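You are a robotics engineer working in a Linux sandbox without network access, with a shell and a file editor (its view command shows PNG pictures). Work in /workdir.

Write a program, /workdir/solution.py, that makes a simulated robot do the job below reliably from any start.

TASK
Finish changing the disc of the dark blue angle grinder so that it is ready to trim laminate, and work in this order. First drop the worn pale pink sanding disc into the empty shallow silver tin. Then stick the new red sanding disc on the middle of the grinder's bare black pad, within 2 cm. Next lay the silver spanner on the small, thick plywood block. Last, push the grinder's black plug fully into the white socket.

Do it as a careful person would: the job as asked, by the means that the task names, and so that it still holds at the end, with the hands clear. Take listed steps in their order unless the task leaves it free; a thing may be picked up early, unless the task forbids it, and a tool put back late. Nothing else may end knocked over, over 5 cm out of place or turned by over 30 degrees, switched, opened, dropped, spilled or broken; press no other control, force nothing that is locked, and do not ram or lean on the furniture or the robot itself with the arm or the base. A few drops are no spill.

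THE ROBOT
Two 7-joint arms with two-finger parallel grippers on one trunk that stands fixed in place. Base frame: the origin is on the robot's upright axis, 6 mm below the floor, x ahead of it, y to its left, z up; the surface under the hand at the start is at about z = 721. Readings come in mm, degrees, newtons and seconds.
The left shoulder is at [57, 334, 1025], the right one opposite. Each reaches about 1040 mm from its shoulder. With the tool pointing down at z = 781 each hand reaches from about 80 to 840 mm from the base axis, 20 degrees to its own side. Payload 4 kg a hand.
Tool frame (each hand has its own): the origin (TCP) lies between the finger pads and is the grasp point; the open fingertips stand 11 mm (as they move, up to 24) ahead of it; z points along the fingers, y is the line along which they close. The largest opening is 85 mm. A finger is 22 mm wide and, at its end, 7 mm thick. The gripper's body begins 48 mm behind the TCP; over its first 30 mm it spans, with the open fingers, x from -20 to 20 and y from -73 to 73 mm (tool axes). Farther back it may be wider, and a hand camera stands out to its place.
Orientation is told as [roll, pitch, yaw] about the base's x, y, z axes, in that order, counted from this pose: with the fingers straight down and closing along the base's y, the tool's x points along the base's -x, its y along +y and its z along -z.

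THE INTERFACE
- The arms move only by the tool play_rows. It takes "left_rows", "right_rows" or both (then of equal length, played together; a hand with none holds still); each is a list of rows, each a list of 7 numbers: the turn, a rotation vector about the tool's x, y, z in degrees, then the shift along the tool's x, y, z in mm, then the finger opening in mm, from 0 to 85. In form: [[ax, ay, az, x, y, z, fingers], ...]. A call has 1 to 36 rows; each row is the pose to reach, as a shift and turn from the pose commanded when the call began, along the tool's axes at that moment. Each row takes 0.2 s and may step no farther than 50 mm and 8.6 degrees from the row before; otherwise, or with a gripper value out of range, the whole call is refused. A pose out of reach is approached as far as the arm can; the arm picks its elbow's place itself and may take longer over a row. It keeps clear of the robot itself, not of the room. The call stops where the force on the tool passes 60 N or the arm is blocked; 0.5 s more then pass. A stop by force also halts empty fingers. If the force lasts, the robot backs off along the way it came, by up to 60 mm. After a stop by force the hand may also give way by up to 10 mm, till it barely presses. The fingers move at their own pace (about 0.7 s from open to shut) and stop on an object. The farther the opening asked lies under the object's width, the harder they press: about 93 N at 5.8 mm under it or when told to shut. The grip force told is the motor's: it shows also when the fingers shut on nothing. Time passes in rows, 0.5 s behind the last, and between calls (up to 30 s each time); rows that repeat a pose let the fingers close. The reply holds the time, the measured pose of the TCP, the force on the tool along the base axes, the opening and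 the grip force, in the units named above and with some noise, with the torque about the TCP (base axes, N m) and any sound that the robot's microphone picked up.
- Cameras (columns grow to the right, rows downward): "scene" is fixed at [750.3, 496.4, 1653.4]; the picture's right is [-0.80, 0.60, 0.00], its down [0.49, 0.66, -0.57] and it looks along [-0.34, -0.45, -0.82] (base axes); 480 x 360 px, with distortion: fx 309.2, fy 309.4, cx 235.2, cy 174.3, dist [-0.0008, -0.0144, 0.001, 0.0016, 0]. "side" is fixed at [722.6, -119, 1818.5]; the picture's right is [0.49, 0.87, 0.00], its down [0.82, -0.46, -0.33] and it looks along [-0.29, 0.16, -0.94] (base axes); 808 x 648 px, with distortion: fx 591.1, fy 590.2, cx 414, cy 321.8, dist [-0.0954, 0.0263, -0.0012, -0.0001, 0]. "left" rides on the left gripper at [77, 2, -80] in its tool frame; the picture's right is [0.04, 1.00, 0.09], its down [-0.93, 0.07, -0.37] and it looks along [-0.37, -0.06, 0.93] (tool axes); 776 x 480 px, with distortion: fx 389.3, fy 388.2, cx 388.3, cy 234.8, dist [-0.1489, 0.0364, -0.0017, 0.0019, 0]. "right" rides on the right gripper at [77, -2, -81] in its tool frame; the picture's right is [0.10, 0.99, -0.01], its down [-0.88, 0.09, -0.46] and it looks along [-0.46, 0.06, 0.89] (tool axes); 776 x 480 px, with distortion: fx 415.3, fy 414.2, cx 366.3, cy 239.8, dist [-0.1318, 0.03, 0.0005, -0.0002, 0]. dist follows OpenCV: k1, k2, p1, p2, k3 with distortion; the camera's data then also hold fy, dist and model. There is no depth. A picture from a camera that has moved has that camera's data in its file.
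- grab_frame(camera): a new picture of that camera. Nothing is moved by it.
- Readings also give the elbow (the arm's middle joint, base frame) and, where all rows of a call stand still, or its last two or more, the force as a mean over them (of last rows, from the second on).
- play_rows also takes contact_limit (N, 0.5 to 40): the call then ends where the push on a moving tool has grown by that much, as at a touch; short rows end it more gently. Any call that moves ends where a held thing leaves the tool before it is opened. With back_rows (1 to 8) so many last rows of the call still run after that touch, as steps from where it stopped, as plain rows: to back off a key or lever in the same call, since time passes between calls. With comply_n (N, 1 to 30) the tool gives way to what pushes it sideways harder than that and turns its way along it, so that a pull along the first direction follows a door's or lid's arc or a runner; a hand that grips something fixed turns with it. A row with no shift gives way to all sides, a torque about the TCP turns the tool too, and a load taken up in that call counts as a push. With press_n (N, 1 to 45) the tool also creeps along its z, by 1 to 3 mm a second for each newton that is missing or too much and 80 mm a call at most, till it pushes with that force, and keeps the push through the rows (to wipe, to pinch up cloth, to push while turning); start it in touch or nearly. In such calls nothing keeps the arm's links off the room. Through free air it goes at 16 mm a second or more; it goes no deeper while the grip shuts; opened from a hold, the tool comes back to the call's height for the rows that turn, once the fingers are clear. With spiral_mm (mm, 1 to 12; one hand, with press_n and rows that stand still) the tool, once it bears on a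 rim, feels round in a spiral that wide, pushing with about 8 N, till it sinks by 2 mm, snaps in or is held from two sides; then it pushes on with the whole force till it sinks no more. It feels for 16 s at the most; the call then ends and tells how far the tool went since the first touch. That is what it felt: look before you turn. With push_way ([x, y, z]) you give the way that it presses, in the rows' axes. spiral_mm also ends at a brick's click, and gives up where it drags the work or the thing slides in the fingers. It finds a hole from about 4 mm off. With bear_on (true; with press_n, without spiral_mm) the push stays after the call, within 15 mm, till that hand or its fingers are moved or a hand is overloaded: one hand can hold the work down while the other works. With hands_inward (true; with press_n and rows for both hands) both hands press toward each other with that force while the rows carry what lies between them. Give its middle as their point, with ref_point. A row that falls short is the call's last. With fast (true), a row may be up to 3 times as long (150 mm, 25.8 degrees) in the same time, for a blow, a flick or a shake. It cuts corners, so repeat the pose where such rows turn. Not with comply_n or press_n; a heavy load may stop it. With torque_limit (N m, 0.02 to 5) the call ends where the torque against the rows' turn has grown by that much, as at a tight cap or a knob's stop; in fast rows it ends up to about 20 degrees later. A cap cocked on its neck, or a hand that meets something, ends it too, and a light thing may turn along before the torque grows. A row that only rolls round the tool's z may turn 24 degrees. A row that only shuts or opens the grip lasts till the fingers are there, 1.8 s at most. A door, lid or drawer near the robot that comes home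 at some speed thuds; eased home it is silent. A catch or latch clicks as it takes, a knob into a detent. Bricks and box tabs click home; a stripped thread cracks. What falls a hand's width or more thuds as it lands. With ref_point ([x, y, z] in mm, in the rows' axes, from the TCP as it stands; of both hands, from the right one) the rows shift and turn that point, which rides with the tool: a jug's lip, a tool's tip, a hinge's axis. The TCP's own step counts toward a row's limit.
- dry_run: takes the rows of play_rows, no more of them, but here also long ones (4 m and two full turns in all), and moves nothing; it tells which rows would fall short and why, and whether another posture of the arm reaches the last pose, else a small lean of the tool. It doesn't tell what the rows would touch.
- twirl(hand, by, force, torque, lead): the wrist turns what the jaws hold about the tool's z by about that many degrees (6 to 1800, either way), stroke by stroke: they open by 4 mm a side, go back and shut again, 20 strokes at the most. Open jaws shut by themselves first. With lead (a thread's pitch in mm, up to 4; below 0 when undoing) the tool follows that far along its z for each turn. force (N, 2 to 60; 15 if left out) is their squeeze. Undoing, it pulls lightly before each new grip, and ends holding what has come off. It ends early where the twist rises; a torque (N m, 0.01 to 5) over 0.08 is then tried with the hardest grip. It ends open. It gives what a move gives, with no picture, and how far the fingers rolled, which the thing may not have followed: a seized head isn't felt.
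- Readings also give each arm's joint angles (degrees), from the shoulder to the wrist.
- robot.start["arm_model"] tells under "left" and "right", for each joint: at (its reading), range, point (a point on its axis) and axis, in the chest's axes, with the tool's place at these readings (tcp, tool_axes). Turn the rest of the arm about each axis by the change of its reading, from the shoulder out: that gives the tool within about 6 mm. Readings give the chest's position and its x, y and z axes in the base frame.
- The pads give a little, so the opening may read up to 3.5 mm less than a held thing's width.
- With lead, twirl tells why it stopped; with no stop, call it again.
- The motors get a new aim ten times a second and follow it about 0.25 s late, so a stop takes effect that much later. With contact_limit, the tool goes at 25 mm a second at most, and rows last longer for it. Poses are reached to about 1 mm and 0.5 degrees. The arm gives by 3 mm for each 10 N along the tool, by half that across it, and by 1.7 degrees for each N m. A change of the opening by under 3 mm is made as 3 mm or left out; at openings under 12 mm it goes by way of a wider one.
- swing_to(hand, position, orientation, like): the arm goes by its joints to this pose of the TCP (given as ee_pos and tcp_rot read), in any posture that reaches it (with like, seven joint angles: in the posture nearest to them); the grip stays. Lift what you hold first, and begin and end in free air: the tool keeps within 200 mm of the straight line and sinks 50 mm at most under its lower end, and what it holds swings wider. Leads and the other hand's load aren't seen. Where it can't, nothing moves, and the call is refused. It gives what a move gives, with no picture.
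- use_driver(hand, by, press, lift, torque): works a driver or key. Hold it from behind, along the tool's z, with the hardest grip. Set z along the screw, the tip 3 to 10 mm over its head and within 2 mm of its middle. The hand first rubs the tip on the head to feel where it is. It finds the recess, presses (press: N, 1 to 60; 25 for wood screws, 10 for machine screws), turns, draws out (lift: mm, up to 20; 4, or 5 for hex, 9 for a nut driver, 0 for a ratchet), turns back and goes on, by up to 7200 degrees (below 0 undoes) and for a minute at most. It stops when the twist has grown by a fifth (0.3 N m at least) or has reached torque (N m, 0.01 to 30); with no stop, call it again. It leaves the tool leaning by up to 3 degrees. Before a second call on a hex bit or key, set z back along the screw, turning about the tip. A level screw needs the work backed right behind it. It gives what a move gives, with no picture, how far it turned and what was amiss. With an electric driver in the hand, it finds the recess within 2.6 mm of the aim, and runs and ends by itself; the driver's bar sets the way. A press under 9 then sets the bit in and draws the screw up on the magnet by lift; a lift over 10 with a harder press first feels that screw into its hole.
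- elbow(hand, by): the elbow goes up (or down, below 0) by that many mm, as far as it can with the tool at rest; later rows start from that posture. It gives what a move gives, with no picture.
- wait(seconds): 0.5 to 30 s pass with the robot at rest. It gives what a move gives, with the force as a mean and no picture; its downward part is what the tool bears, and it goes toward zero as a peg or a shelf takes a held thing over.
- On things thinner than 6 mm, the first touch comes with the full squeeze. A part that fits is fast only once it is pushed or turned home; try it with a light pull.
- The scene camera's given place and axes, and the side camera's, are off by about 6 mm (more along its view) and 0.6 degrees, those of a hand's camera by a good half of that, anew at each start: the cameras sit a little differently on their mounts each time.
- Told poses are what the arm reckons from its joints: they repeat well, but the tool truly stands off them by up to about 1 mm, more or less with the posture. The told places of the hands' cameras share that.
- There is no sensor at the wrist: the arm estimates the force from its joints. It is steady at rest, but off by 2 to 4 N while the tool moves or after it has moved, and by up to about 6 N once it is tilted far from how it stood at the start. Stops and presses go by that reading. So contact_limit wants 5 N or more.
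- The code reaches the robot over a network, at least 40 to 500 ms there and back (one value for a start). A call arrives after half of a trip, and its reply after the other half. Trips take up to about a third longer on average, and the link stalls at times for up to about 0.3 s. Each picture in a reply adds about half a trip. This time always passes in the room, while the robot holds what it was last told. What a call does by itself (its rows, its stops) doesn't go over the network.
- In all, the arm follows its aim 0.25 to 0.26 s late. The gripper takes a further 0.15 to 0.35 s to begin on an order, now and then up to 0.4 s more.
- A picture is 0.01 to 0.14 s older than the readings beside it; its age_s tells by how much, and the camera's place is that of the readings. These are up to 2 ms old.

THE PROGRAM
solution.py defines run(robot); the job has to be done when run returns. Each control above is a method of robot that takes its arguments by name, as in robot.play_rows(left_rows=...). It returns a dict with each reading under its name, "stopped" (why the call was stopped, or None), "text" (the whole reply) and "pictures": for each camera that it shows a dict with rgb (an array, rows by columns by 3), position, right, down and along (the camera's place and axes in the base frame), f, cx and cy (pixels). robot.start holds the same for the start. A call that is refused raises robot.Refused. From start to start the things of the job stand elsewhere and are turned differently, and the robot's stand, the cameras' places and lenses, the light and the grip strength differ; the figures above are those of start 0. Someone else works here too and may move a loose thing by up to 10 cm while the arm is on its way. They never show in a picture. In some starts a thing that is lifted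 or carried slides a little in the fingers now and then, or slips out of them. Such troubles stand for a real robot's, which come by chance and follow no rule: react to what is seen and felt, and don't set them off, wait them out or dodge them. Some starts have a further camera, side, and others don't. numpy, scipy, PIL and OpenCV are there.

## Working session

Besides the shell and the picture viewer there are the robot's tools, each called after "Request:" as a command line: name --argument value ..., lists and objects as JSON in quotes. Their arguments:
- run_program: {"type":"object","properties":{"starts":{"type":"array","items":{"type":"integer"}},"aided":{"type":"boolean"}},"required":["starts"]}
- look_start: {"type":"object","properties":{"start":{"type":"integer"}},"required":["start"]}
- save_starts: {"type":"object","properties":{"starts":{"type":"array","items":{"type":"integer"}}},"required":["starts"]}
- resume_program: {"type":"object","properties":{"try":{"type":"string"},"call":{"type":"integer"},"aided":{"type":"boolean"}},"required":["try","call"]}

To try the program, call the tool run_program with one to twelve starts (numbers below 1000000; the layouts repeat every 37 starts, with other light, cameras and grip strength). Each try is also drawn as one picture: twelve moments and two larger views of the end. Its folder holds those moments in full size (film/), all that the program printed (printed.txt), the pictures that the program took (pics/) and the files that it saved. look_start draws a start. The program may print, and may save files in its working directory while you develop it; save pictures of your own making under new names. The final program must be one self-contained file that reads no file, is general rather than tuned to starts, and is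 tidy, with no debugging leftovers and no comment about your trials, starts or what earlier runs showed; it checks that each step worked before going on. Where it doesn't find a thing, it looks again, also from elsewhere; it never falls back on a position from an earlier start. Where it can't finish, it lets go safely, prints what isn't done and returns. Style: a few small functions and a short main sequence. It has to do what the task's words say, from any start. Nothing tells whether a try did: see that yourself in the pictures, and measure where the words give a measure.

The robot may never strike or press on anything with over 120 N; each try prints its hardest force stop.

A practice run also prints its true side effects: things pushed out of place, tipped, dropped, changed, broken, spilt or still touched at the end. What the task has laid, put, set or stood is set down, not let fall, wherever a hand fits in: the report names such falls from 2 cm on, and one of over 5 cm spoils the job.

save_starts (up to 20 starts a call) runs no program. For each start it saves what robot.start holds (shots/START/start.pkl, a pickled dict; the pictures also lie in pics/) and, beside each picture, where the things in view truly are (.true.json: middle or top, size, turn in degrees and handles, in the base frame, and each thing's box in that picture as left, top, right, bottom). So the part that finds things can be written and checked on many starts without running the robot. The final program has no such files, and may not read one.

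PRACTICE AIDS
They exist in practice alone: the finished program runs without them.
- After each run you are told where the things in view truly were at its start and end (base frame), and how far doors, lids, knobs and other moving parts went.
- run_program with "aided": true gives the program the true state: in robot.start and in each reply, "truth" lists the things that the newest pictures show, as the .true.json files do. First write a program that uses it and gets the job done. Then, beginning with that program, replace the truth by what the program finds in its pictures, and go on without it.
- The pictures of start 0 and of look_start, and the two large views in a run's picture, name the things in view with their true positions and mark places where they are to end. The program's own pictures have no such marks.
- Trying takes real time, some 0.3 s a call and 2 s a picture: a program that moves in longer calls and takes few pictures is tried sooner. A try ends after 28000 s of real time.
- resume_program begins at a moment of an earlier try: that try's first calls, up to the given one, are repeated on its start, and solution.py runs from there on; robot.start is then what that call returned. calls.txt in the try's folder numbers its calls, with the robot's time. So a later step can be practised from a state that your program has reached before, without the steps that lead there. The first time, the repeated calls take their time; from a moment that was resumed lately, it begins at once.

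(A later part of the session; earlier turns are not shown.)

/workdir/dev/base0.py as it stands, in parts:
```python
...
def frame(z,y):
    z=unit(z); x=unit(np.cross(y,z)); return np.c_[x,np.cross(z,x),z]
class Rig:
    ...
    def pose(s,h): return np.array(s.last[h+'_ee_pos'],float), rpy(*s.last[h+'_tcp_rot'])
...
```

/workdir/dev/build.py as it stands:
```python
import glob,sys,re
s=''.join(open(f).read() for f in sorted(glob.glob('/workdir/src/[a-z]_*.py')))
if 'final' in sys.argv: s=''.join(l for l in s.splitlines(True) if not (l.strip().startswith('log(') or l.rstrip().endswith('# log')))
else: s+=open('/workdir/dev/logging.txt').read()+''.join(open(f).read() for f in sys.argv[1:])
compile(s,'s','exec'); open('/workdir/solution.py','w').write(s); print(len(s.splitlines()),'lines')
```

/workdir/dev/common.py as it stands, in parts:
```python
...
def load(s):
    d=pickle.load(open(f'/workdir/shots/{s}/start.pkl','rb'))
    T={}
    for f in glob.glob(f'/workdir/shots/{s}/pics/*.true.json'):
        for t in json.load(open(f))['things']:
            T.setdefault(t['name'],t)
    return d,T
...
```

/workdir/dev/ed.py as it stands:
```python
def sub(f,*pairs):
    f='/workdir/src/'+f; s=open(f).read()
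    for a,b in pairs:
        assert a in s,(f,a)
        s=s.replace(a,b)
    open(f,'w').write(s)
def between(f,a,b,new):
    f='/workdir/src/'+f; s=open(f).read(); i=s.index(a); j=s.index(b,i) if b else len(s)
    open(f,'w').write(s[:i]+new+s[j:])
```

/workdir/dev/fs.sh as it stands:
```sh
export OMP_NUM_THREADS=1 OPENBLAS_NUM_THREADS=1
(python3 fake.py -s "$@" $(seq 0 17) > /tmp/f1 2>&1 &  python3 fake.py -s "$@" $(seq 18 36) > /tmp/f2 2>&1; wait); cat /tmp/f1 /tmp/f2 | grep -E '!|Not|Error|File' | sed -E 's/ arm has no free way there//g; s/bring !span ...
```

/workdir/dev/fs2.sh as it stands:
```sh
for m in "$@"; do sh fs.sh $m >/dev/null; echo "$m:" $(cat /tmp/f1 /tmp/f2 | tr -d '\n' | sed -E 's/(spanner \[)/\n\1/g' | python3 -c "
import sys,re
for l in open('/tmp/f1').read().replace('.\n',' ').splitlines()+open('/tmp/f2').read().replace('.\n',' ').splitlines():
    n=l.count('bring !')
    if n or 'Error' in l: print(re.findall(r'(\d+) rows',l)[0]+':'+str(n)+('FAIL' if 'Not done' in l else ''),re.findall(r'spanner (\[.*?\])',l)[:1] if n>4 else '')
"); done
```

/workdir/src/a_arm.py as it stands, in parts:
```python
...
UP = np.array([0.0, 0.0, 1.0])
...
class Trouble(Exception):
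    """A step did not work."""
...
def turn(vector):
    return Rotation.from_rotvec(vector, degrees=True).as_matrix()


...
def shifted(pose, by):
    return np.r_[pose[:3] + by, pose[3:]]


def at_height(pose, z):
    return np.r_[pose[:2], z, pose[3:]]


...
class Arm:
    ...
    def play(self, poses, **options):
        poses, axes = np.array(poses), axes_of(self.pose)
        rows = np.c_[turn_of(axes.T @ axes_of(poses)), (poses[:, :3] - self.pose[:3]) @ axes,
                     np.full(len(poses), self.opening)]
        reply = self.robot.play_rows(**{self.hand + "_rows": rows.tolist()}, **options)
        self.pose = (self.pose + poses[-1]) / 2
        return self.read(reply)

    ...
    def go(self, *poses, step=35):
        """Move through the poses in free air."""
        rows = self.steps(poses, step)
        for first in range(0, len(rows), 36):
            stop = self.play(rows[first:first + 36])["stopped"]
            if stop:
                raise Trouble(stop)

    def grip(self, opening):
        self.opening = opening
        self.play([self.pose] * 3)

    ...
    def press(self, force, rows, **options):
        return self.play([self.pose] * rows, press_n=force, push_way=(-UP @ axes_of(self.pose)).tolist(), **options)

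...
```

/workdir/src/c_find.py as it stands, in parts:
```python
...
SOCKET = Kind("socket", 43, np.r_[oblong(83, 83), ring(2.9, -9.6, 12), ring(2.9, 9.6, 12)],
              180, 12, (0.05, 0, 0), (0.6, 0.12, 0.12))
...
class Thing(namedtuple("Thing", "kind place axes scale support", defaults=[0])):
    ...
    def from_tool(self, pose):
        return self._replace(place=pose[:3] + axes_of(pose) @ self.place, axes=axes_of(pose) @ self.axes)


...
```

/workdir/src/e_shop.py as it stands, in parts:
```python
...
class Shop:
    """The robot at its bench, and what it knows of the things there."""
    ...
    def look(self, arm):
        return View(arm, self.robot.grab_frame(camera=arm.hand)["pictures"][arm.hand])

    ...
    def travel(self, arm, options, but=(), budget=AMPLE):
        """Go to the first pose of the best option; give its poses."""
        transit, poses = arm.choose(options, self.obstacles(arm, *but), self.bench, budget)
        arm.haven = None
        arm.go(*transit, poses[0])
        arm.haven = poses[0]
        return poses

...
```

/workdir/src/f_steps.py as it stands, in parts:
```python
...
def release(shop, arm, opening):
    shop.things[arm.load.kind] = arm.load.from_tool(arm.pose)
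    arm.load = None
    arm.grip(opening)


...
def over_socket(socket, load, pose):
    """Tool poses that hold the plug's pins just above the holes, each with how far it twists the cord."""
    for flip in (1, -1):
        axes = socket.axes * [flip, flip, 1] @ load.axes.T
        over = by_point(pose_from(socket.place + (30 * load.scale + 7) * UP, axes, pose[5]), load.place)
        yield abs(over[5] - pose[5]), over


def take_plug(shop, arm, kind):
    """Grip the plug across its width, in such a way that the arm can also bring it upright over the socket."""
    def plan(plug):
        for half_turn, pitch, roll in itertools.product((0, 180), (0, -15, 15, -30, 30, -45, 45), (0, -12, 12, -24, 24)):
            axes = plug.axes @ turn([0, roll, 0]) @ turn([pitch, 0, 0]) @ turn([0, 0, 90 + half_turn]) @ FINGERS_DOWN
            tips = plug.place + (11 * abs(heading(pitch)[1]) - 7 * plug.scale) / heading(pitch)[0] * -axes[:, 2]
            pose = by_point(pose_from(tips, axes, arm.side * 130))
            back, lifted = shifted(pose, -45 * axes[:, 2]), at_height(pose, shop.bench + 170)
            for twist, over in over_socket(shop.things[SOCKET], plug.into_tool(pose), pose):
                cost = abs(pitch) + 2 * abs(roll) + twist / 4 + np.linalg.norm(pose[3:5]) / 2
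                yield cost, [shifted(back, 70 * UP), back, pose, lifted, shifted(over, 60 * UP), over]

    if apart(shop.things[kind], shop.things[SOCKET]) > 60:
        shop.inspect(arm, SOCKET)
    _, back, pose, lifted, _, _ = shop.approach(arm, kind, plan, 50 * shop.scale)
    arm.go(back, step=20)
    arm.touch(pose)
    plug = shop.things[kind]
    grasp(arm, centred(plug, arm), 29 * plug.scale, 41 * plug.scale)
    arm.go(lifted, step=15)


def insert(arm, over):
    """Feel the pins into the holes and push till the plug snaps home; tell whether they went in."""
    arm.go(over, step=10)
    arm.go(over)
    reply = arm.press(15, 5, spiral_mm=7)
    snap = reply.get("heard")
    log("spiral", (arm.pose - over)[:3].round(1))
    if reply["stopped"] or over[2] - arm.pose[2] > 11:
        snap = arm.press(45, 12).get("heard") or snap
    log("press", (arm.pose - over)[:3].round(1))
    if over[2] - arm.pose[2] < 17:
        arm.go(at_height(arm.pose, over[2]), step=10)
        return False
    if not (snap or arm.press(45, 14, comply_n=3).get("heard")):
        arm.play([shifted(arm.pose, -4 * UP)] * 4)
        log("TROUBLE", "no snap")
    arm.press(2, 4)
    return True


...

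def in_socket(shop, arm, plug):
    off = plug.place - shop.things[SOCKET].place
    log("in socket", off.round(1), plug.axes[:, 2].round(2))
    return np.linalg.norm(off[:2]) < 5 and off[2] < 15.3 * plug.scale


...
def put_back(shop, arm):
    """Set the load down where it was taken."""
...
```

```bash
cd /workdir && cat dev/logging.txt; cat dev/t_stuck.py; cat dev/fake.py; tail -30 runs/053_start123/calls.txt | cut -c1-200
```

```text
import pickle, time
_LOG=open('log.txt','w'); _SHOTS=[]; _T={'t':0}; _TRUTH={}
np.set_printoptions(suppress=True,linewidth=200)
def log(*a):
    print('%5.0f c%d p%d'%(_T['t'],_T.get('n',0),len(_SHOTS)),*a,file=_LOG,flush=True)
    if a[0]=='TROUBLE': print(' '.join(map(str,a[1:]))[:110])
_look=Shop.look
def _look2(self,arm):
    r=self.robot.grab_frame(camera=arm.hand); p=r['pictures'][arm.hand]; _T['n']=_T.get('n',0)+1
    for t in r.get('truth') or []:
        o=_TRUTH.get(t['name']); _TRUTH[t['name']]=t
        if o and 'centre' in t and t['name'] not in('grinder cord','laminate chip') and np.abs(np.subtract(t['centre'],o['centre'])).max()>2:
            log('   truth',t['name'],o['centre'],'->',t['centre'],'yaw',t.get('yaw'),'tilt',t.get('tilt'))
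    for a in self.arms:
        if a.load: log('   load',a.load.from_tool(a.pose).place.round(1),'w',a.width)
    _SHOTS.append(dict({k:v for k,v in p.items() if k!='rgb'},hand=arm.hand,pose=arm.pose.copy(),width=arm.width,err=arm.camera_error,truth=dict(_TRUTH),
        arms={a.hand:(a.pose.copy(),a.width,a.load and tuple(a.load[1:]),a.load and a.load.kind.name,a.joints,getattr(a,'taken_at',None),a.opening) for a in self.arms},bench=self.bench,stands={k.name:tuple(t[1:]) for k,t in self.stands.items()},things={k.name:tuple(t[1:]) for k,t in self.things.items()}))
    pickle.dump(_SHOTS,open('meta.pkl','wb'))
    return View(arm,p)
Shop.look=_look2
_read=Arm.read
def _read2(self,reply):
    _read(self,reply); _T['t']=reply['time_s']; _T['n']=_T.get('n',-2)+1
    if reply.get('stopped') or reply.get('heard') or (self.load and abs(self.width-_T.get('w',0))>.25):
        log('   .',self.hand,self.pose.round(1),'w',self.width,'F',reply[self.hand+'_ft_force'],reply.get('heard') or '',(reply.get('stopped') or '')[:150])
    _T['w']=self.width
    return reply
_grasp=grasp
def grasp(arm,*a):
    try: _grasp(arm,*a)
    finally: log('   grasp',arm.pose.round(1),'w',arm.width)
Arm.read=_read2
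src=open('/workdir/dev/fake.py').read()
exec(src[:src.index('for s in [int(a)')])
VERB=True
def state(r,i):
    S=meta(r); p=S[i]; d0=dict(load(0)[0]); rob=Robot(d0); shop=Shop(rob); shop.bench=p['bench']
    K={k.name:k for k in globals().values() if isinstance(k,Kind)}
    shop.things={K[n]:Thing(K[n],*t) for n,t in p['things'].items()}; shop.stands={K[n]:Thing(K[n],*t) for n,t in p['stands'].items()}; shop.scale=shop.things[PAD].scale
    for a in shop.arms:
        st=p['arms'][a.hand]; rob.put(a.hand,st[0],st[4]); a.pose=st[0]; a.read(rob.st)
    shop.look=lambda arm:Thing(0,by_point(arm.pose,[-77,0,80])[:3],0,0)
    return shop
if __name__=='__main__':
    shop=state('51_114',67); arm=shop.left
    shop.things[SPANNER]=shop.things[SPANNER]._replace(place=np.array([823,112,806.]),axes=turn(UP*-127.))
    shop.spanner_budget=190
    print(shop.posts_of(BOTTLE))
    push_spanner(shop,arm); print(arm.pose.round(),arm.joints.round())
    sys.argv.append('-x')
    shop.look_round(arm,np.array([823,112,806.]),(0,70,140))
# reachability of the planned moves on all layouts, with a kinematic stand-in for the robot
exec(open('/workdir/dev/lab.py').read())
VERB='-v' in sys.argv
OUT=[]
def log(*a):
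    if a[0] in('choose','TROUBLE'):
        import inspect as I
        names=[f.function for f in I.stack()[1:7]]
        who=[n for n in names if n not in('choose','travel','approach')][0]
        OUT.append((who,a))
        if VERB: print('  ',who,*a)
class Robot:
    class Refused(Exception): pass
    def __init__(s,d): s.start=d; s.st=dict(d); s.m={h:Arm(s,h) for h in('left','right')}; s.rows=0; s.calls=0; s.w=1.2
    def put(s,h,p,q):
        s.st[h+'_ee_pos']=p[:3]; s.st[h+'_tcp_rot']=Rotation.from_matrix(axes_of(p)@FINGERS_DOWN).as_euler('xyz',degrees=True); s.st[h+'_joint angles']=q; s.m[h].pose=p; s.m[h].joints=q
    def play_rows(s,**k):
        h='left' if 'left_rows' in k else 'right'; rows=np.array(k[h+'_rows']); m=s.m[h]; A=axes_of(m.pose); p0=p=m.pose; q=m.joints[None]; assert len(rows)<=36,len(rows)
        last=np.zeros(7); far=-(A@rows[-1,3:6])[2]; hit='contact_limit' in k and (abs(far-30)<.1 or abs(far-10)<.1)
        if 'spiral_mm' in k: p0=shifted(p0,-25*UP)
        for r in rows:
            assert np.linalg.norm(r[3:6]-last[3:6])<50 and np.linalg.norm(turn_of(turn(last[:3]).T@turn(r[:3])))<8.6; last=r
            p=pose_from(p0[:3]+A@r[3:6],A@turn(r[:3]),p[5]); q,_,miss=m.follow(q,p[None])
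            if hit and np.linalg.norm(r[3:6])>(17 if far>20 else 1): break
        s.rows+=len(rows); s.calls+=1
        s.put(h,p,q[0]); s.st[h+'_width']=rows[-1,6] or s.w; s.st['heard']='snap'; s.st['stopped']='touch' if hit else None
        return dict(s.st)
    def swing_to(s,hand,position,orientation,like):
        m=s.m[hand]; q=np.array([like],float); pl,ax,_,_=m.forward(q)
        for p in np.linspace(pose_from(pl[0],ax[0],0),m.pose,20): q,_,_=m.follow(q,p[None])
        OUT.append(('swing',('TROUBLE',str(m.joints[:3].round())))); s.put(hand,m.pose,q[0]); return dict(s.st)
def explain(arm,route,posts):
    q,last=arm.joints[None],arm.pose
    for leg,goal in enumerate(route):
        G=[];M=[];Q=[]
        for p in np.linspace(last,goal,14)[1:]:
            q,pts,miss=arm.follow(q,p[None]); c,rad=arm.balls(p[None],pts,0<leg<=TRANSIT); g=(gaps(c,posts)-rad[:,None])[0]; G.append((round(float(g.min())),*map(int,np.unravel_index(g.argmin(),g.shape)))); M.append(miss[0]); Q.append(q[0])
        print('      leg',leg,goal.round(),'gap,ball,post',min(G),np.round(posts[min(G)[2]]),'miss %.0f'%max(M),q[0].round(),'minq2 %.0f'%np.min(Q,0)[1])
        last=goal
choose0=Arm.choose; touch0=Arm.touch
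def choose(arm,options,posts,bench,budget):
    options=list(options)
    try: return choose0(arm,options,posts,bench,budget)
    except Trouble:
        if '-k' in sys.argv: sys.argv.remove('-k')
        elif '-x' in sys.argv:
            print(len(options),"options",{tuple(by_point(p[-1],-TIP*UP)[:2].round().tolist()) for c,p in options})
            G=np.array([p for c,p in options]); D=np.array([[*t,*p] for p in G for t in arm.transits(p[0],[0],[0],[540],[[0,1]])]); H=np.array([c for c,p in options])+arm.rate(D,posts,TRANSIT).reshape(len(G),-1).min(1); print('hopes',np.sort(H)[:8].round())
            g,p=arm.debug; m=np.minimum(g.min(1),p).reshape(len(G),-1).max(1)
            R=np.array([[*t,*p] for p in G[np.argsort(-m)[:8]] for t in arm.transits(p[0],(bench+100,bench+180,bench+270,1130))]); arm.rate(R,posts); g,p=arm.debug
            for i in {np.minimum(g.min(1),p).argmax()}: print('   route',g[i].min(),p[i]); explain(arm,R[i],posts)
            sys.exit()
        raise
Arm.choose=choose
def tilt_of(s):
    f=f'/workdir/data/{s}.plug'
    return pickle.load(open(f,'rb')) if os.path.exists(f) else None
for s in [int(a) for a in sys.argv[1:] if a.isdigit()] or range(37):
    d,T=load(s); OUT.clear(); t0=time.time()
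    if os.path.exists(f'/workdir/data/{s}.pkl'): T={**pickle.load(open(f'/workdir/data/{s}.pkl','rb'))[11]['truth'],**T}
    d0=dict(d); d0.update({k:v for k,v in load(0)[0].items() if k.startswith(('left','right','arm_model','chest'))})
    r=Robot(d0); shop=Shop(r); shop.bench=T['plywood block']['foot_top_z'][0]; shop.scale=sc=T['grinder pad face']['size'][0]/100
    def th(k,n,scale=None,dz=0): t=T[n]; return Thing(k,top(t)+dz*UP,turn(UP*t['yaw']),scale or t['size'][0]/np.ptp(k.outline[:,0]))
    for k,n in((PAD,'grinder pad face'),(WORN,'used sanding disc'),(NEW,'new coarse disc'),(TIN,'shallow tin'),(TUB,'amber screw tub'),(BOTTLE,'cut-off glue bottle'),(BLOCK,'plywood block'),(SOCKET,'socket')):
        if n in T: shop.things[k]=th(k,n)
    shop.things[SPANNER]=th(SPANNER,'spanner',dz=-5); p=th(PLUG,'grinder plug',sc); pp=tilt_of(s)
    shop.things[PLUG]=p._replace(place=np.r_[p.place[:2],shop.bench+30*sc]) if pp is None else p._replace(place=pp[0],axes=pp[1])
    shop.things[GRINDER]=Thing(GRINDER,shop.things[PAD].place-130*heading(T['socket']['yaw']-90),np.eye(3),1)
    if 'wood stain tin' not in T: t=T['used sanding disc']; T['wood stain tin']=dict(t,centre=t['centre']+20*sc*heading(T['socket']['yaw']-80),size=np.multiply(t['size'],1.085))
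    if 'small wax polish tin' not in T: t=T['new coarse disc']; T['small wax polish tin']=dict(t,size=np.multiply(t['size'],.72))
    shop.stands={WORN:th(WORN,'wood stain tin'),NEW:th(NEW,'small wax polish tin')}
    for a in sys.argv:
        if a.startswith('-m'):
            rng=np.random.default_rng([s,int(a[2:])]); k=(SPANNER,TIN,BLOCK)[int(a[2:])%3]; t=shop.things[k]
            P=[q for o in shop.things if o not in(k,PAD) for q in shop.posts_of(o)]+[x.post() for x in shop.stands.values()]
            while True:
                n=t._replace(place=t.place+rng.uniform(60,100)*heading(rng.uniform(0,360)))
                if int(a[2:])>=30: n=t._replace(place=t.place+((shop.things[BLOCK].place-t.place)*rng.uniform(0,1)+rng.uniform(0,70)*heading(rng.uniform(0,360)))*[1,1,0],axes=turn(UP*rng.uniform(0,360)))
                if gaps(n.outline()[0]*[1,1,0]+(shop.bench+3)*UP,P).min()>(1 if int(a[2:])>=30 else 8) and n.place[0]>shop.things[SOCKET].place[0]-20: break
            shop.things[k]=n; print(k.name,n.place[:2].round(),end=' ')
    if '-42' in sys.argv: shop.things[SPANNER]=shop.things[SPANNER]._replace(place=shop.things[SPANNER].place+[85,21,0])
    for a in shop.arms: a.go(pose_at([450,a.side*450,1140],a.side*30),pose_at([400,a.side*500,1140],a.side*30))
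    STEPS[0]=('s',lambda s:0); shop.views=[]; shop.look=lambda arm:Thing(0,by_point(arm.pose,[-77,0,80])[:3],0,0); has_stayed=lambda *a:True; rim_under=lambda d,g,v:g[0]
    def loc(kind,*a):
        r.w={SPANNER:14,PLUG:34*sc,SOCKET:34*sc}.get(kind,1.2); return shop.things[kind]
    shop.locate=loc; seen=set()
    def touch(arm,pose,force=6):
        v=(pose-arm.pose)[:3]; t=shop.things[SPANNER]
        if force==8:
            rr=(by_point(arm.pose,-TIP*UP)[:3]-t.place)@t.axes[:,0]*t.axes[:,0]; v=v-10*unit(v); w=np.cross(rr,v)/(3000+rr@rr)
            shop.things[SPANNER]=t._replace(place=t.place+v-np.cross(w,rr),axes=turn(np.degrees(np.arctan(w))*UP)@t.axes); OUT.append(('push',('T',str(v[:2].round())+' w%.0f'%np.degrees(w[2]))))
        return touch0(arm,pose,force)
    Arm.touch=touch
    def arrived(shop,arm,t):
        if np.linalg.norm((t.place-shop.things[{WORN:TIN,NEW:PAD,SPANNER:BLOCK,PLUG:SOCKET}[t.kind]].place)[:2])<30:
            if t.kind is NEW: shop.things[NEW]=t._replace(place=shop.things[PAD].place+UP)
            if t.kind is WORN: shop.things[WORN]=t._replace(place=shop.things[TIN].place-45*UP)
            return True
        seen.add(t.kind)
    in_tin=on_pad=on_block=in_socket=arrived
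    if '-s' in sys.argv:
        STEPS[1]=STEPS[2]=STEPS[4]=STEPS[0]; shop.things[WORN]=shop.things[WORN]._replace(place=shop.things[TIN].place-45*UP); shop.things[NEW]=shop.things[NEW]._replace(place=shop.things[PAD].place+UP)
    Shop0=Shop; Shop=lambda r:shop; run(r); Shop=Shop0
    print(s,'rows',r.rows,'calls',r.calls,'%.0fs'%(time.time()-t0),'look max',max(int(a[3][5:]) for w,a in OUT if w=='look_at'),'|','|'.join(w[:7]+' '+(a[3][5:]+' '+a[4].replace('gap ','g').replace('play ','p') if a[0]=='choose' else '!'+a[1]) for w,a in OUT if w not in('look_at','park','swing') and (a[0]!='choose' or int(a[3][5:])>65)),flush=True)
188 457.5 s play_rows
189 458.5 s play_rows
190 459.7 s play_rows
191 461.8 s play_rows
192 463.5 s play_rows
193 465.0 s play_rows
194 465.8 s play_rows
195 483.1 s play_rows
196 483.9 s play_rows
197 484.9 s play_rows
198 485.6 s play_rows
199 503.0 s play_rows
200 503.7 s play_rows
201 504.9 s play_rows
202 505.6 s play_rows
203 513.7 s play_rows
204 516.7 s play_rows
205 518.0 s play_rows
206 519.8 s play_rows
207 521.1 s play_rows
208 522.7 s play_rows
209 527.4 s play_rows
210 527.4 s grab_frame
211 531.7 s play_rows
212 531.8 s grab_frame
213 536.5 s play_rows
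214 536.5 s grab_frame
215 540.7 s play_rows
216 540.8 s grab_frame
217 545.4 s play_rows
```

```bash
cd /workdir && for f in runs/051_*/log.txt runs/054_*/log.txt; do echo "== $f"; sed -n '/in hand/,$p' $f | grep -E "spiral|press|   \. |TROUBLE|in socket" | cut -c1-170 | head -14; done | head -150
```

```text
== runs/051_start111/log.txt
  422 c166 p52 spiral [ -1.1  -0.1 -22.5]
  426 c167 p52    . right [ 398.9 -366.6  790.4   -0.9   -0.6 -173.8] w 34.4 F [-1.6, -3.1, 42.5] snap 
  426 c167 p52 press [ -1.2  -0.2 -23.9]
  452 c179 p56 in socket [-0.3 -0.5 12.9] [0.01 0.01 1.  ]
== runs/051_start112/log.txt
  445 c170 p52    . right [ 398.7 -395.   779.1    0.1    0.1 -361.7] w 33.9 F [0.4, 0.0, 2.1] snap stopped in row 5 (right hand): it sank and bears again, or is held fro
  445 c170 p52 spiral [ -0.4   1.  -22.9]
  448 c171 p52    . right [ 398.7 -395.   778.8    0.2   -0.3 -361.5] w 33.6 F [-7.6, 0.6, 42.8]  
  448 c171 p52 press [ -0.4   1.  -23.2]
  475 c183 p56 in socket [ 0.1  0.3 13.2] [ 0.01 -0.    1.  ]
== runs/051_start113/log.txt
  502 c196 p58    . right [ 425.  -427.1  777.5   -0.5   -0.1 -355.5] w 33.6 F [3.1, -0.6, 0.7] snap stopped in row 5 (right hand): it sank and bears again, or is held fr
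  502 c196 p58 spiral [  0.5   0.4 -21.9]
  505 c197 p58 press [  0.5   0.4 -21.9]
  532 c209 p62 in socket [-0.  -0.1 13.2] [ 0. -0.  1.]
== runs/051_start114/log.txt
== runs/051_start115/log.txt
  430 c171 p52    . right [ 369.4 -401.8  770.5    0.3   -0.2   -3.5] w 33.9 F [-1.2, -0.1, 1.4] snap stopped in row 5 (right hand): it sank and bears again, or is held f
  430 c171 p52 spiral [ -0.4  -0.4 -23.3]
  433 c172 p52    . right [ 369.2 -401.6  769.6    0.2   -0.6   -3.7] w 33.6 F [-7.9, -0.6, 48.4]  
  433 c172 p52 press [ -0.6  -0.2 -24.2]
  454 c184 p56 in socket [ 1.   0.6 14.6] [-0.02 -0.06  1.  ]
== runs/051_start116/log.txt
  499 c191 p58    . right [ 422.7 -389.6  857.1   -1.8   30.9 -176.8] w 37.5 F [0.7, 0.2, 1.3]  stopped in row 5 (right hand): it sank and bears again, or is held from tw
  499 c191 p58 spiral [  0.8   0.2 -18.2]
  502 c192 p58    . right [ 422.3 -390.1  850.6   -1.4   30.9 -176.6] w 37.5 F [-5.7, -1.0, 45.8] snap 
  502 c192 p58 press [  0.4  -0.3 -24.7]
  531 c204 p62 in socket [-0.1  0.1 14.5] [0. 0. 1.]
== runs/051_start117/log.txt
  509 c197 p60    . right [ 374.9 -443.6  809.2   -0.2    1.  -365.3] w 34.6 F [0.6, -0.8, 2.1]  stopped in row 5 (right hand): it sank and bears again, or is held from t
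  509 c197 p60 spiral [ -2.3   1.3 -11.5]
  512 c198 p60 press [ -2.2   0.9 -12. ]
  521 c202 p60    . right [ 380.5 -444.3  803.4    0.7    8.3 -365.2] w 34.6 F [-0.2, -1.9, 2.5]  stopped in row 5 (right hand): it sank and bears again, or is held from 
  521 c202 p60 spiral [ -4.2   1.3 -16.7]
  524 c203 p60    . right [ 380.  -444.5  797.2    0.8    7.9 -365.3] w 34.6 F [-8.9, -0.7, 43.6] snap 
  524 c203 p60 press [ -4.7   1.1 -22.9]
  552 c215 p64 in socket [ 0.1  0.1 13.4] [-0.   -0.01  1.  ]
== runs/051_start118/log.txt
  513 c195 p58    . right [ 424.6 -422.8  775.8   -0.1    0.1 -176. ] w 33.2 F [-1.4, -1.3, -0.7]  stopped in row 5 (right hand): it sank and bears again, or is held from
  513 c195 p58 spiral [  0.5  -0.1 -19.3]
  516 c196 p58    . right [ 424.  -422.6  771.1   -0.4   -0.7 -175.8] w 33.2 F [-13.0, -1.1, 45.3] snap 
  516 c196 p58 press [ -0.1   0.1 -24. ]
  543 c208 p62 in socket [ 0.3  0.2 12.6] [ 0.   -0.02  1.  ]
== runs/051_start119/log.txt
  584 c203 p62    . right [ 442.4 -391.7  840.3    0.4    0.3 -356.9] w 37.2 F [-0.3, -2.4, -3.5] snap stopped in row 5 (right hand): it sank and bears again, or is held 
  584 c203 p62 spiral [ -0.5  -0.5 -24.7]
  588 c204 p62 press [ -0.4  -0.5 -25.2]
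  617 c216 p66 in socket [-0.  -0.  14.7] [0.01 0.02 1.  ]
== runs/051_start120/log.txt
  523 c197 p59    . right [ 452.4 -422.2  790.    -2.3   29.7 -174.9] w 34.0 F [-0.7, 0.1, -0.2]  stopped in row 5 (right hand): it sank and bears again, or is held from 
  523 c197 p59 spiral [  1.8   0.4 -16.7]
  526 c198 p59    . right [ 452.7 -421.9  778.3   -2.6   30.4 -175.2] w 34.0 F [-9.4, 1.7, 46.5] snap 
  526 c198 p59 press [  2.1   0.7 -28.4]
  553 c210 p63 in socket [ 0.3  0.1 13.3] [-0.01 -0.    1.  ]
== runs/051_start121/log.txt
  459 c181 p55    . right [ 360.7 -402.4  790.4    0.4    0.3 -179.4] w 34.4 F [-0.2, -0.3, 0.5] snap stopped in row 5 (right hand): it sank and bears again, or is held f
  459 c181 p55 spiral [ -0.6  -0.5 -23.3]
  462 c182 p55 press [ -0.7  -0.5 -24. ]
  489 c194 p59 in socket [-0.3 -0.1 13.2] [0.03 0.01 1.  ]
== runs/051_start122/log.txt
  428 c167 p52    . right [ 381.  -304.6  785.8    1.    31.  -181.1] w 33.8 F [2.4, -1.5, -0.6]  stopped in row 5 (right hand): it sank and bears again, or is held from 
  428 c167 p52 spiral [  1.3  -0.2 -20.3]
  431 c168 p52    . right [ 381.8 -304.6  778.4    0.7   31.5 -181.1] w 33.8 F [-2.0, -2.2, 45.0] snap 
  431 c168 p52 press [  2.1  -0.2 -27.7]
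  460 c180 p56 in socket [ 0.2  0.5 13.6] [-0.   -0.02  1.  ]
== runs/054_start123/log.txt
  395 c167 p52    . right [ 413.7 -412.5  797.4    0.1   -0.2 -175.8] w 34.4 F [-1.6, -1.1, 1.3]  stopped in row 5 (right hand): it sank and bears again, or is held from 
  395 c167 p52 spiral [  0.5   0.2 -16.5]
  398 c168 p52    . right [ 413.5 -411.9  791.    -0.2   -0.4 -175.7] w 34.4 F [-7.8, -0.1, 46.1] snap 
  398 c168 p52 press [  0.3   0.8 -22.9]
  422 c180 p56 in socket [ 0.3  0.5 13.4] [0.01 0.01 1.  ]
== runs/054_start127/log.txt
  478 c183 p56    . right [ 448.4 -411.   780.    -2.8   33.  -175.9] w 33.7 F [-1.7, -0.3, 0.2] snap stopped in row 5 (right hand): it sank and bears again, or is held f
  478 c183 p56 spiral [  4.1   0.1 -15.7]
  482 c184 p56 press [  4.4   0.1 -17.6]
  510 c196 p60 in socket [ 0.   0.  12.5] [-0.    0.01  1.  ]
== runs/054_start134/log.txt
  775 c276 p88    . right [ 407.8 -330.4  783.6  -25.    28.8 -180. ] w 33.1 F [-2.4, 2.9, 6.9]  
  775 c276 p88 spiral [ 5.3  2.7 -8.8]
  775 c276 p88 press [ 5.3  2.7 -8.8]
  796 c280 p88 spiral [-6.1  0.6 -7.7]
  796 c280 p88 press [-6.1  0.6 -7.7]
  819 c284 p88 spiral [  9.7  -1.6 -10.4]
  819 c284 p88 press [  9.7  -1.6 -10.4]
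  833 c288 p88    . right [ 395.4 -243.4  754.5   20.1    6.2 -181.2] w 33.1 F [2.2, -0.7, -0.4]  stopped in row 35 (right hand): the force on the tool changed by as much
  837 c290 p88 TROUBLE plug the pins did not find the holes
  865 c301 p92 in socket [  0.3 107.3  -8.7] [ 0.2  -0.33  0.92]
  900 c314 p96    . right [ 396.  -236.8  823.8    7.7   12.7 -183.3] w 0.0 F [1.2, 0.2, 2.3]  stopped in row 6 (right hand): the held thing left the tool; the commanded 
  900 c314 p96 TROUBLE plug stopped in row 6 (right hand): the held thing left the tool; the commanded pose is now the measured one
  929 c326 p100 in socket [ -9.5  93.9 -13.3] [-0.32 -0.69  0.65]
  965 c339 p104    . right [ 386.7 -254.7  869.6   20.1    8.9 -176.3] w 36.8 F [0.1, 0.0, -1.3]  
```

```bash
cd /workdir && tail -5 runs/055_start123/calls.txt; sed -n 160,190p runs/053_start123/calls.txt; sed -n '/in hand/,$p' runs/054_start134/log.txt | grep -v "choose" | cut -c1-190 | head -90
```

```text
164 386.7 s play_rows
165 387.4 s play_rows
166 397.2 s play_rows
167 400.2 s play_rows
168 400.2 s grab_frame
160 378.2 s play_rows
161 380.2 s play_rows
162 382.5 s play_rows
163 385.3 s play_rows
164 386.7 s play_rows
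165 387.4 s play_rows
166 397.2 s play_rows
167 400.2 s play_rows
168 401.1 s play_rows
169 402.1 s play_rows
170 403.0 s play_rows
171 404.1 s play_rows
172 406.2 s play_rows
173 408.0 s play_rows
174 410.1 s play_rows
175 410.8 s play_rows
176 415.0 s play_rows
177 417.9 s play_rows
178 418.9 s play_rows
179 419.8 s play_rows
180 420.6 s play_rows
181 430.0 s play_rows
182 433.0 s play_rows
183 433.9 s play_rows
184 435.1 s play_rows
185 435.8 s play_rows
186 453.6 s play_rows
187 456.5 s play_rows
188 457.5 s play_rows
189 458.5 s play_rows
190 459.7 s play_rows
  754 c273 p88 in hand 0 [ 393.  -342.1  815.1]
  775 c276 p88    . right [ 407.8 -330.4  783.6  -25.    28.8 -180. ] w 33.1 F [-2.4, 2.9, 6.9]  
  775 c276 p88 spiral [ 5.3  2.7 -8.8]
  775 c276 p88 press [ 5.3  2.7 -8.8]
  796 c280 p88 spiral [-6.1  0.6 -7.7]
  796 c280 p88 press [-6.1  0.6 -7.7]
  819 c284 p88 spiral [  9.7  -1.6 -10.4]
  819 c284 p88 press [  9.7  -1.6 -10.4]
  833 c288 p88    . right [ 395.4 -243.4  754.5   20.1    6.2 -181.2] w 33.1 F [2.2, -0.7, -0.4]  stopped in row 35 (right hand): the force on the tool changed by as much as was asked; the c
  837 c290 p88 TROUBLE plug the pins did not find the holes
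  865 c301 p92 flips [(np.float64(0.92), np.float32(0.86), np.float32(0.044)), (np.float64(-0.94), np.float32(0.83), np.float32(0.007))]
  865 c301 p92 find plug 4 [ 392.4 -234.7  730.5] 0.30 0.86 scale 0.96
  865 c301 p92 in socket [  0.3 107.3  -8.7] [ 0.2  -0.33  0.92]
  880 c307 p95 holes -0.98 -0.01
  880 c307 p95 find socket 3 [ 392.2 -341.7  739.5] 0.42 0.66 scale 0.93
  887 c310 p96 stayed plug [-0.4  0.2] 0.8
  898 c313 p96    grasp [ 396.2 -236.7  747.7    7.8   12.9 -183.1] w 36.0
  900 c314 p96    . right [ 396.  -236.8  823.8    7.7   12.7 -183.3] w 0.0 F [1.2, 0.2, 2.3]  stopped in row 6 (right hand): the held thing left the tool; the commanded pose is now the meas
  900 c314 p96 TROUBLE plug stopped in row 6 (right hand): the held thing left the tool; the commanded pose is now the measured one
  929 c326 p100 flips [(np.float64(0.65), np.float32(0.94), np.float32(0.086)), (np.float64(-0.65), np.float32(0.82), np.float32(0.013))]
  929 c326 p100 find plug 4 [ 382.7 -247.8  726.2] 0.33 0.94 scale 0.95
  929 c326 p100 in socket [ -9.5  93.9 -13.3] [-0.32 -0.69  0.65]
  945 c332 p103 holes -0.99 -0.01
  945 c332 p103 find socket 3 [ 392.1 -341.7  739.2] 0.42 0.69 scale 0.93
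  952 c335 p104 stayed plug [-0.1 -0.1] 0.85
  962 c338 p104    grasp [ 386.2 -256.   749.4   20.2    8.1 -176. ] w 37.9
  965 c339 p104    . right [ 386.7 -254.7  869.6   20.1    8.9 -176.3] w 36.8 F [0.1, 0.0, -1.3]  
  968 c341 p104    load [ 391.5 -342.1  815. ] w 36.8
  968 c341 p105 in hand 0 [ 391.5 -342.1  815. ]
  976 c344 p105    . right [ 405.2 -328.3  785.1  -24.9   28.9 -180.5] w 36.4 F [1.6, -0.5, 1.5]  stopped in row 5 (right hand): it sank and bears again, or is held from two sides; the comma
  976 c344 p105 spiral [ 2.8  4.  -8.4]
  980 c345 p105    . right [ 407.4 -331.8  773.   -25.5   29.4 -180.5] w 37.9 F [0.0, -6.0, 44.1]  
  980 c345 p105 press [  5.    0.5 -20.5]
  986 c347 p105 TROUBLE no snap
 1017 c359 p109 flips [(np.float64(0.98), np.float32(0.93), np.float32(0.03)), (np.float64(-0.99), np.float32(0.87), np.float32(0.047))]
 1017 c359 p109 find plug 4 [ 395.  -337.5  765.8] 0.24 0.93 scale 0.95
 1017 c359 p109 in socket [ 3.   4.2 26.5] [0.13 0.14 0.98]
 1029 c362 p110 stayed plug [0.1 0.1] 0.93
 1039 c365 p110    grasp [ 396.8 -335.5  782.5   -8.3    7.2 -174.1] w 33.1
 1044 c368 p110    load [ 391.8 -342.2  814.5] w 33.1
 1044 c368 p111 in hand 0 [ 391.8 -342.2  814.5]
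 1057 c371 p111    . right [ 391.1 -341.9  769.7    0.    -1.6 -174.9] w 33.1 F [2.3, -1.0, -0.3] snap stopped in row 5 (right hand): it sank and bears again, or is held from two sides; the 
 1057 c371 p111 spiral [ -0.7  -0.2 -22. ]
 1060 c372 p111 press [  0.3  -0.1 -27.7]
 1062 c373 p111    . right [ 392.  -341.7  764.2    0.2   -1.7 -174.9] w 33.1 F [3.7, 0.8, 1.6] pop 
 1064 c374 p111    . right [ 391.5 -341.8  763.4    0.2   -1.7 -174.9] w 60.8 F [1.8, 0.3, -0.5] snap 
 1090 c384 p115 flips [(np.float64(-1.0), np.float32(0.91), np.float32(0.007)), (np.float64(1.0), np.float32(0.89), np.float32(0.009))]
 1090 c384 p115 find plug 4 [ 391.9 -341.7  752. ] 0.27 0.89 scale 0.95
 1090 c384 p115 in socket [-0.2 -0.  12.8] [ 0.01 -0.01  1.  ]
```

```bash
cd /workdir && awk '/find plug/{c++} c>=2' runs/054_start134/log.txt | sed -n '1,/in hand/p' | grep -vE "holes|flips|find socket" | grep -vE "choose .* cost [0-9]+ gap [0-9]{3}" | cut -c1-190 | grep -E "plug|grasp|socket|   \. " | head -60
```

```text
  463 c166 p51 find plug 4 [ 392.2 -235.9  726.2] 0.30 0.86 scale 0.95
  463 c166 p51 in socket [ -0.  105.3 -13.9] [-0.39 -0.64  0.66]
  492 c175 p55 stayed plug [-0.3  0.3] 0.83
  502 c178 p55    grasp [ 395.1 -243.8  747.9   19.     6.  -181.3] w 39.6
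  502 c178 p55 TROUBLE plug the fingers missed the plug
  531 c189 p59 find plug 4 [ 391.9 -236.4  725.9] 0.30 0.86 scale 0.95
  531 c189 p59 in socket [ -0.1 105.1 -13.5] [-0.39 -0.65  0.66]
  554 c198 p63 stayed plug [-0.2  0.4] 0.84
  564 c201 p63    grasp [ 394.3 -244.   747.4   19.6    5.7 -181. ] w 39.6
  564 c201 p63 TROUBLE plug the fingers missed the plug
  592 c212 p67 find plug 4 [ 392.2 -236.4  726.2] 0.30 0.87 scale 0.95
  592 c212 p67 in socket [  0.1 105.3 -13.3] [-0.39 -0.64  0.66]
  614 c221 p71 stayed plug [-0.2  0. ] 0.84
  626 c224 p71    grasp [ 394.8 -244.2  747.6   19.2    6.1 -181.6] w 39.6
  626 c224 p71 TROUBLE plug the fingers missed the plug
  654 c235 p75 find plug 4 [ 392.2 -236.6  726.3] 0.28 0.85 scale 0.95
  654 c235 p75 in socket [  0.2 105.3 -12.6] [-0.39 -0.64  0.66]
  676 c244 p79 stayed plug [-0.2 -0.1] 0.83
  686 c247 p79    grasp [ 394.7 -244.2  748.    19.     6.2 -181.3] w 39.6
  686 c247 p79 TROUBLE plug the fingers missed the plug
  715 c258 p83 find plug 4 [ 392.3 -236.7  726.2] 0.28 0.86 scale 0.95
  715 c258 p83 in socket [  0.4 105.3 -13. ] [-0.39 -0.65  0.66]
  737 c267 p87 stayed plug [-0.2 -0. ] 0.83
  747 c270 p87    grasp [ 395.3 -244.   750.    20.     6.3 -181.4] w 37.9
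  750 c271 p87    . right [ 394.6 -243.9  868.9   19.7    6.2 -181.5] w 35.5 F [1.5, -1.1, -1.7]  
```

```bash
cd /workdir && cat src/d_plug.py
```

```text
def plug_silhouette(eye):
    """The outline of the plug's rounded body and of its cord sleeve, seen from a point in its own
    axes: x along the row of pins, y away from the cord, z away from the pins."""
    core, rounding = np.array([11.7, 13.6, 5.8]), 4.9
    ways = np.r_[np.eye(3), -np.eye(3)]
    outward, across = unit(np.cross(ways, eye)), 1 - np.abs(ways)
    rims = np.array(list(itertools.product((-1, 1), repeat=3)))[:, None] * core * across + rounding * outward
    spread = (rims * outward).sum(2) / ((eye - rims) * unit(eye * across)).sum(2).clip(1)
    rims = rims[spread.argmax(0), range(6)]
    edge = np.repeat(range(6), [7, 7, 4] * 2)
    along = np.concatenate([np.linspace(-1, 1, count) for count in [7, 7, 4] * 2])[:, None]
    side = np.repeat([1, 4], 5)
    sleeve = 4.8 * outward[side] + [[0, -y, 2] for y in (23, 25, 27, 29, 31) * 2]
    return np.c_[np.r_[rims[edge] + along * ways[edge] * core, sleeve], ways[np.r_[edge, side]]]


PLUG = Kind("plug", 28, ring(22), 0, 12, (-1.3, 0, 0), (0.55, 0.12, 0.12), 0.6, solid=plug_silhouette)


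def best_fits(guesses, views, slack, reaches):
    return sorted((fit(guess, views, slack, reaches) for guess in guesses), key=lambda thing: -thing.support)


def pins_seen(plug, views):
    """How clearly the views show two thin rods where the plug would have its pins."""
    pins = plug.place + plug.scale * np.array([[x, 0, -z] for x in (-9.4, 9.4) for z in range(16, 28, 2)]) @ plug.axes.T
    contrasts = []
    for view in views:
        across = unit(np.cross(plug.axes[:, 2], view.place - plug.place))
        colours, free = view.sample(pins[:, None] + np.linspace(-4, 4, 9)[:, None] * across)
        light = colours[..., 0]
        rod = np.maximum(light.max(1) - light[:, [0, -1]].max(1), light[:, [0, -1]].min(1) - light.min(1))
        contrasts.append(np.median(rod * free.min(1)))
    return np.mean(contrasts)


def fit_plug(place, views, scale):
    """The plug's whole pose, whichever way it lies."""
    views = [view for view in views if view.sample(place[None, None])[1].all()] or views
    slack = [15, 15, 15, 30, 30, 30, 0.01]
    tilts = [[0, 0, 0], [40, 0, 0], [-40, 0, 0], [0, 40, 0], [0, -40, 0], [85, 0, 0], [0, 85, 0]]
    plugs = best_fits((Thing(PLUG, place, turn(UP * yaw) @ turn(tilt), scale)
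                       for yaw in range(0, 360, 30) for tilt in tilts), views, slack, (10, 7, 4, 2))
    plugs = best_fits((plug._replace(axes=plug.axes @ swap) for plug in plugs[:3]
                       for swap in Rotation.create_group("O").as_matrix()), views, slack, (5, 3, 2, 1))
    plugs = best_fits((plugs[0]._replace(axes=plugs[0].axes * [flip, 1, flip]) for flip in (1, -1)),
                      views, slack[:6] + [0.04], (3, 2, 1))
    log("flips", [(round(p.axes[2, 2], 2), round(p.support, 2), round(pins_seen(p, views), 3)) for p in plugs])
    return max(plugs, key=lambda plug: plug.support + 3 * pins_seen(plug, views) + 0.1 * plug.axes[2, 2])


def align_holes(socket, views):
    """The square socket turned so that both its holes are dark: a cord across it can pass for one."""
    def lightness(axes):
        holes = socket.place + socket.scale * np.outer([-9.6, 9.6], axes[:, 0])
        colours, free = map(np.array, zip(*[view.sample(holes[None]) for view in views]))
        return ((colours[..., 0] * free).sum(0) / (free.sum(0) + 0.1)).max()

    axes = min(socket.axes, socket.axes @ turn(90 * UP), key=lightness)
    log("holes", lightness(socket.axes).round(2), lightness(socket.axes @ turn(90 * UP)).round(2))
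    return fit(socket._replace(axes=axes), views, [5, 5, 5, 0, 0, 3, 0.02], (3, 2, 1))


def find(kind, views, centre, reach, heights, scale):
    """The best match for a kind in a part of the bench, at one of these heights."""
    matches = []
    for rough in search(kind, views, centre, reach, heights, scale, *((10, 8) if kind is SPANNER else ())):
        if rough.support > max([0.03] + [score for score, _ in matches]):
            thing = (fit_plug(rough.place, views, scale) if kind is PLUG else
                     fit(rough, views, [20, 20, min(10, kind.height / 3), 0, 0, 10, 0.03 if scale else 0.1]))
            if kind is SOCKET:
                thing = align_holes(thing, views)
            log("find", kind.name, len(views), thing.place.round(1), "%.2f %.2f scale %.2f" % (rough.support, thing.support, thing.scale))
            if thing.support > kind.least:
                matches.append((rough.support * thing.support ** kind.parts, thing))
    if not matches:
        raise Unseen(f"the {kind.name} is not to be seen")
    return max(matches, key=lambda match: match[0])[1]


def rim_under(disc, guesses, views):
    """The best fit for a round thing whose rim shows from under a disc."""
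    views = [view.without([np.add(disc.post(disc.place[2]), [0, 0, 0, 0, 1])]) for view in views]
    return best_fits(guesses, views, [20, 20, 1, 0, 0, 0, 0.01], (5, 3, 2, 1))[0]


def find_stand(disc, views):
    """The tin that a disc lies on: a narrow one hidden under the new disc, a wider one under the worn."""
    if disc.kind is NEW:
        return disc._replace(scale=0.73 * disc.scale)
    return rim_under(disc, [disc._replace(place=disc.place + 20 * way, scale=1.09 * disc.scale)
                            for way in heading(np.arange(0, 360, 20))], views)


def has_stayed(thing, views):
    seen = fit(thing, views, [10, 10, 0, 0, 0, 3, 0.01])
    log("stayed", thing.kind.name, (seen.place - thing.place)[:2].round(1), round(seen.support, 2))
    return seen.support > thing.kind.least and apart(seen, thing) < 10
```

```bash
cd /workdir/dev && nproc && head -12 lab.py && time sh fs2.sh -m0 -m30
```

```text
2
from common import *
import sys,time
np.set_printoptions(suppress=True,linewidth=200,precision=2)
LOG={}
def log(k,*a): LOG[k]=a
for f in sorted(glob.glob('/workdir/src/[a-z]_*.py')): exec(compile(open(f).read(),f,'exec'))
class FA:
    def __init__(s,h): s.hand=h; s.camera_error=np.zeros(6)
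def ids(): return [int(a) for a in sys.argv[1:] if a.isdigit()] or sorted(int(os.path.basename(f)[:-4]) for f in glob.glob('/workdir/data/*.pkl'))
def data(s,cal=True):
    S=pickle.load(open(f'/workdir/data/{s}.pkl','rb')); arms={h:FA(h) for h in('left','right')}; V=[]
    cf=f'/workdir/data/{s}.cal'; c=pickle.load(open(cf,'rb')) if cal and os.path.exists(cf) else None
-m0: 3:2 5:1 10:1 12:1 13:2 29:1 30:1 35:2
-m30: 3:3 6:1 12:1 13:1 15:1 16:1 20:2 27:1 30:1 35:1
real	4m16.755s
user	7m44.154s
sys	0m4.432s
```

```bash
cd /workdir/dev && cat > /tmp/e1.py <<'EOF'
from ed import *
between('f_steps.py','def insert(arm, over):','def in_socket(','''def as_held(arm):
    """The plug in the tool's frame. The grip turns a skewed one flat, and the opening tells how far."""
    plug = arm.load
    skew = np.degrees(np.cross(plug.axes[:, 0], [0, np.sign(plug.axes[1, 0]), 0]))
    left_over = 3.2 * max(arm.width / plug.scale - 35, 0) / (np.linalg.norm(skew) + 0.1)
    log("as held", skew.round(1), arm.width, round(plug.scale, 3), round(left_over, 2))
    return plug._replace(axes=turn(skew * max(1 - left_over, 0)) @ plug.axes)


def insert(arm, over):
    """Feel the pins into the holes and push till the plug snaps home; tell whether they went in."""
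    arm.go(over, step=10)
    arm.go(over)
    reply = arm.press(15, 5, spiral_mm=7)
    snap = reply.get("heard")
    log("spiral", (arm.pose - over)[:3].round(1))
    if reply["stopped"] or over[2] - arm.pose[2] > 11:
        snap = arm.press(45, 12).get("heard") or snap
    log("press", (arm.pose - over)[:3].round(1))
    if not snap and over[2] - arm.pose[2] > 13:
        snap = arm.press(45, 14, comply_n=3).get("heard")
        log("comply", (arm.pose - over).round(1))
    if not snap and over[2] - arm.pose[2] < 17:
        arm.go(at_height(arm.pose, over[2]), step=10)
        return False
    if not snap:
        arm.play([shifted(arm.pose, -4 * UP)] * 4)
        log("TROUBLE", "no snap")
    arm.press(2, 4)
    return True


def push_plug(shop, arm):
    """Insert the plug as it is held, or else tipped either way, since it may have turned between the fingers."""
    for tilt in (0, -9, 9):
        plug = as_held(arm)
        overs = over_socket(shop.things[SOCKET], plug._replace(axes=turn([0, tilt, 0]) @ plug.axes), arm.pose)
        above, over = shop.travel(arm, [(twist, [shifted(over, 40 * UP), over]) for twist, over in overs])
        log("in hand", shop.look(arm) and 0, arm.load.from_tool(arm.pose).place.round(1))
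        if insert(arm, over):
            release(shop, arm, 60)
            return arm.go(shifted(above, 40 * UP))
        arm.go(above)
    put_back(shop, arm)
    raise Trouble("the pins did not find the holes")


''')
sub('f_steps.py',('29 * plug.scale, 41 * plug.scale','29 * plug.scale, 43 * plug.scale'))
EOF
PYTHONPATH=. python3 /tmp/e1.py
cat > /tmp/body1.txt <<'EOF'


def run(robot):
    shop=Shop(robot); arm=shop.right; arm.opening=0
    print(arm.pose.round(1))
    r=arm.press(45,14,comply_n=3); print(r.get('heard'),r['stopped'],arm.pose.round(1),r['right_ft_force'])
    r=arm.press(2,4); print(r.get('heard'),r['stopped'],arm.pose.round(1),r['right_ft_force'])
    arm.grip(60); arm.go(shifted(arm.pose,80*UP))
EOF
python3 build.py /tmp/body1.txt
```

```text
1321 lines
```

Request:
resume_program --try "053_start123" --call 167

```text
start 123: the program ran to its end; ended at 408 s after 4 calls; force stops 0; side effects: none; picture: runs/056_start123/film.png
truly, at the start (base frame, mm): used sanding disc middle [530.0, -111.0, 834.0], turned 94.0 degrees; shallow tin middle [772.0, -104.0, 745.0], turned -106.0 degrees; new coarse disc middle [508.0, 75.0, 793.0], turned 94.0 degrees; grinder pad face top [663.0, 370.0, 817.0], turned 94.0 degrees; spanner middle [702.0, 85.0, 724.0], turned 72.0 degrees; plywood block middle [490.0, 216.0, 729.0], turned -31.0 degrees; grinder plug middle [430.0, -243.0, 741.0], turned -111.0 degrees; socket middle [414.0, -412.0, 751.0], turned 94.0 degrees; glue spreader middle [644.0, 195.0, 997.0], turned 88.0 degrees; cut-off glue bottle middle [644.0, 195.0, 858.0], turned 63.0 degrees; wood stain tin middle [550.0, -104.0, 777.0], turned 94.0 degrees; claw hammer middle [580.0, -401.0, 735.0], turned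 101.0 degrees; amber screw tub middle [682.0, -243.0, 759.0], turned 96.0 degrees; small wax polish tin middle [508.0, 75.0, 757.0], turned 94.0 degrees; grinder pad middle [663.0, 370.0, 811.0], turned to 0.0 degrees (shut 0.0, open 360.0); laminate chip middle [658.0, -288.0, 721.0], turned 147.0 degrees
truly, at the end (base frame, mm): used sanding disc middle [775.0, -104.0, 725.0], turned 103.0 degrees; shallow tin middle [772.0, -104.0, 745.0], turned -106.0 degrees; new coarse disc middle [663.0, 374.0, 818.0], turned 35.0 degrees; grinder pad face top [663.0, 370.0, 817.0], turned 94.0 degrees; spanner middle [495.0, 216.0, 741.0], turned -30.0 degrees; plywood block middle [490.0, 216.0, 729.0], turned -31.0 degrees; grinder plug middle [414.0, -411.0, 771.0], turned -86.0 degrees; socket middle [414.0, -412.0, 751.0], turned 94.0 degrees; claw hammer middle [580.0, -401.0, 735.0], turned 101.0 degrees; laminate chip middle [658.0, -288.0, 721.0], turned 147.0 degrees; amber screw tub middle [682.0, -243.0, 759.0], turned 96.0 degrees; wood stain tin middle [550.0, -104.0, 777.0], turned 94.0 degrees; white drawer front middle [755.0, -474.0, 728.0], turned 89.0 degrees; glue spreader middle [644.0, 195.0, 997.0], turned 88.0 degrees; grinder pad middle [663.0, 370.0, 811.0], turned to 0.2 degrees (shut 0.0, open 360.0); grey drawer front middle [636.0, -741.0, 728.0], turned 88.0 degrees
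truly, parts that move: grinder pad turns from 0 (shut) to 360 (open) degrees: 0 at the start, 0 to 0.2 on the way, 0.2 at the end
[ 413.1 -409.9  798.3   -2.6   -1.7 -175.6]
None None [ 412.9 -410.   798.2   -2.5   -2.1 -175.7] [-3.6, -1.5, 44.4]
None None [ 413.  -410.   798.2   -2.5   -2.  -175.7] [3.1, -0.5, 1.4]
```

```bash
cd /workdir && ls runs/055_start123/pics runs/056_start123/film | tail -22; python3 -c "
from PIL import Image
import glob
f=sorted(glob.glob('runs/055_start123/pics/*right.png'))[-1]; im=Image.open(f); im.resize((im.width*3//2,im.height*3//2)).save('/tmp/a.png'); print(f)"
```

```text
runs/055_start123/pics:
201_right.json
201_right.png

runs/056_start123/film:
00_397s.png
01_397s.png
02_397s.png
03_397s.png
04_397s.png
05_397s.png
06_408s.png
07_408s.png
08_408s.png
09_408s.png
10_408s.png
11_408s.png
runs/055_start123/pics/201_right.png
```

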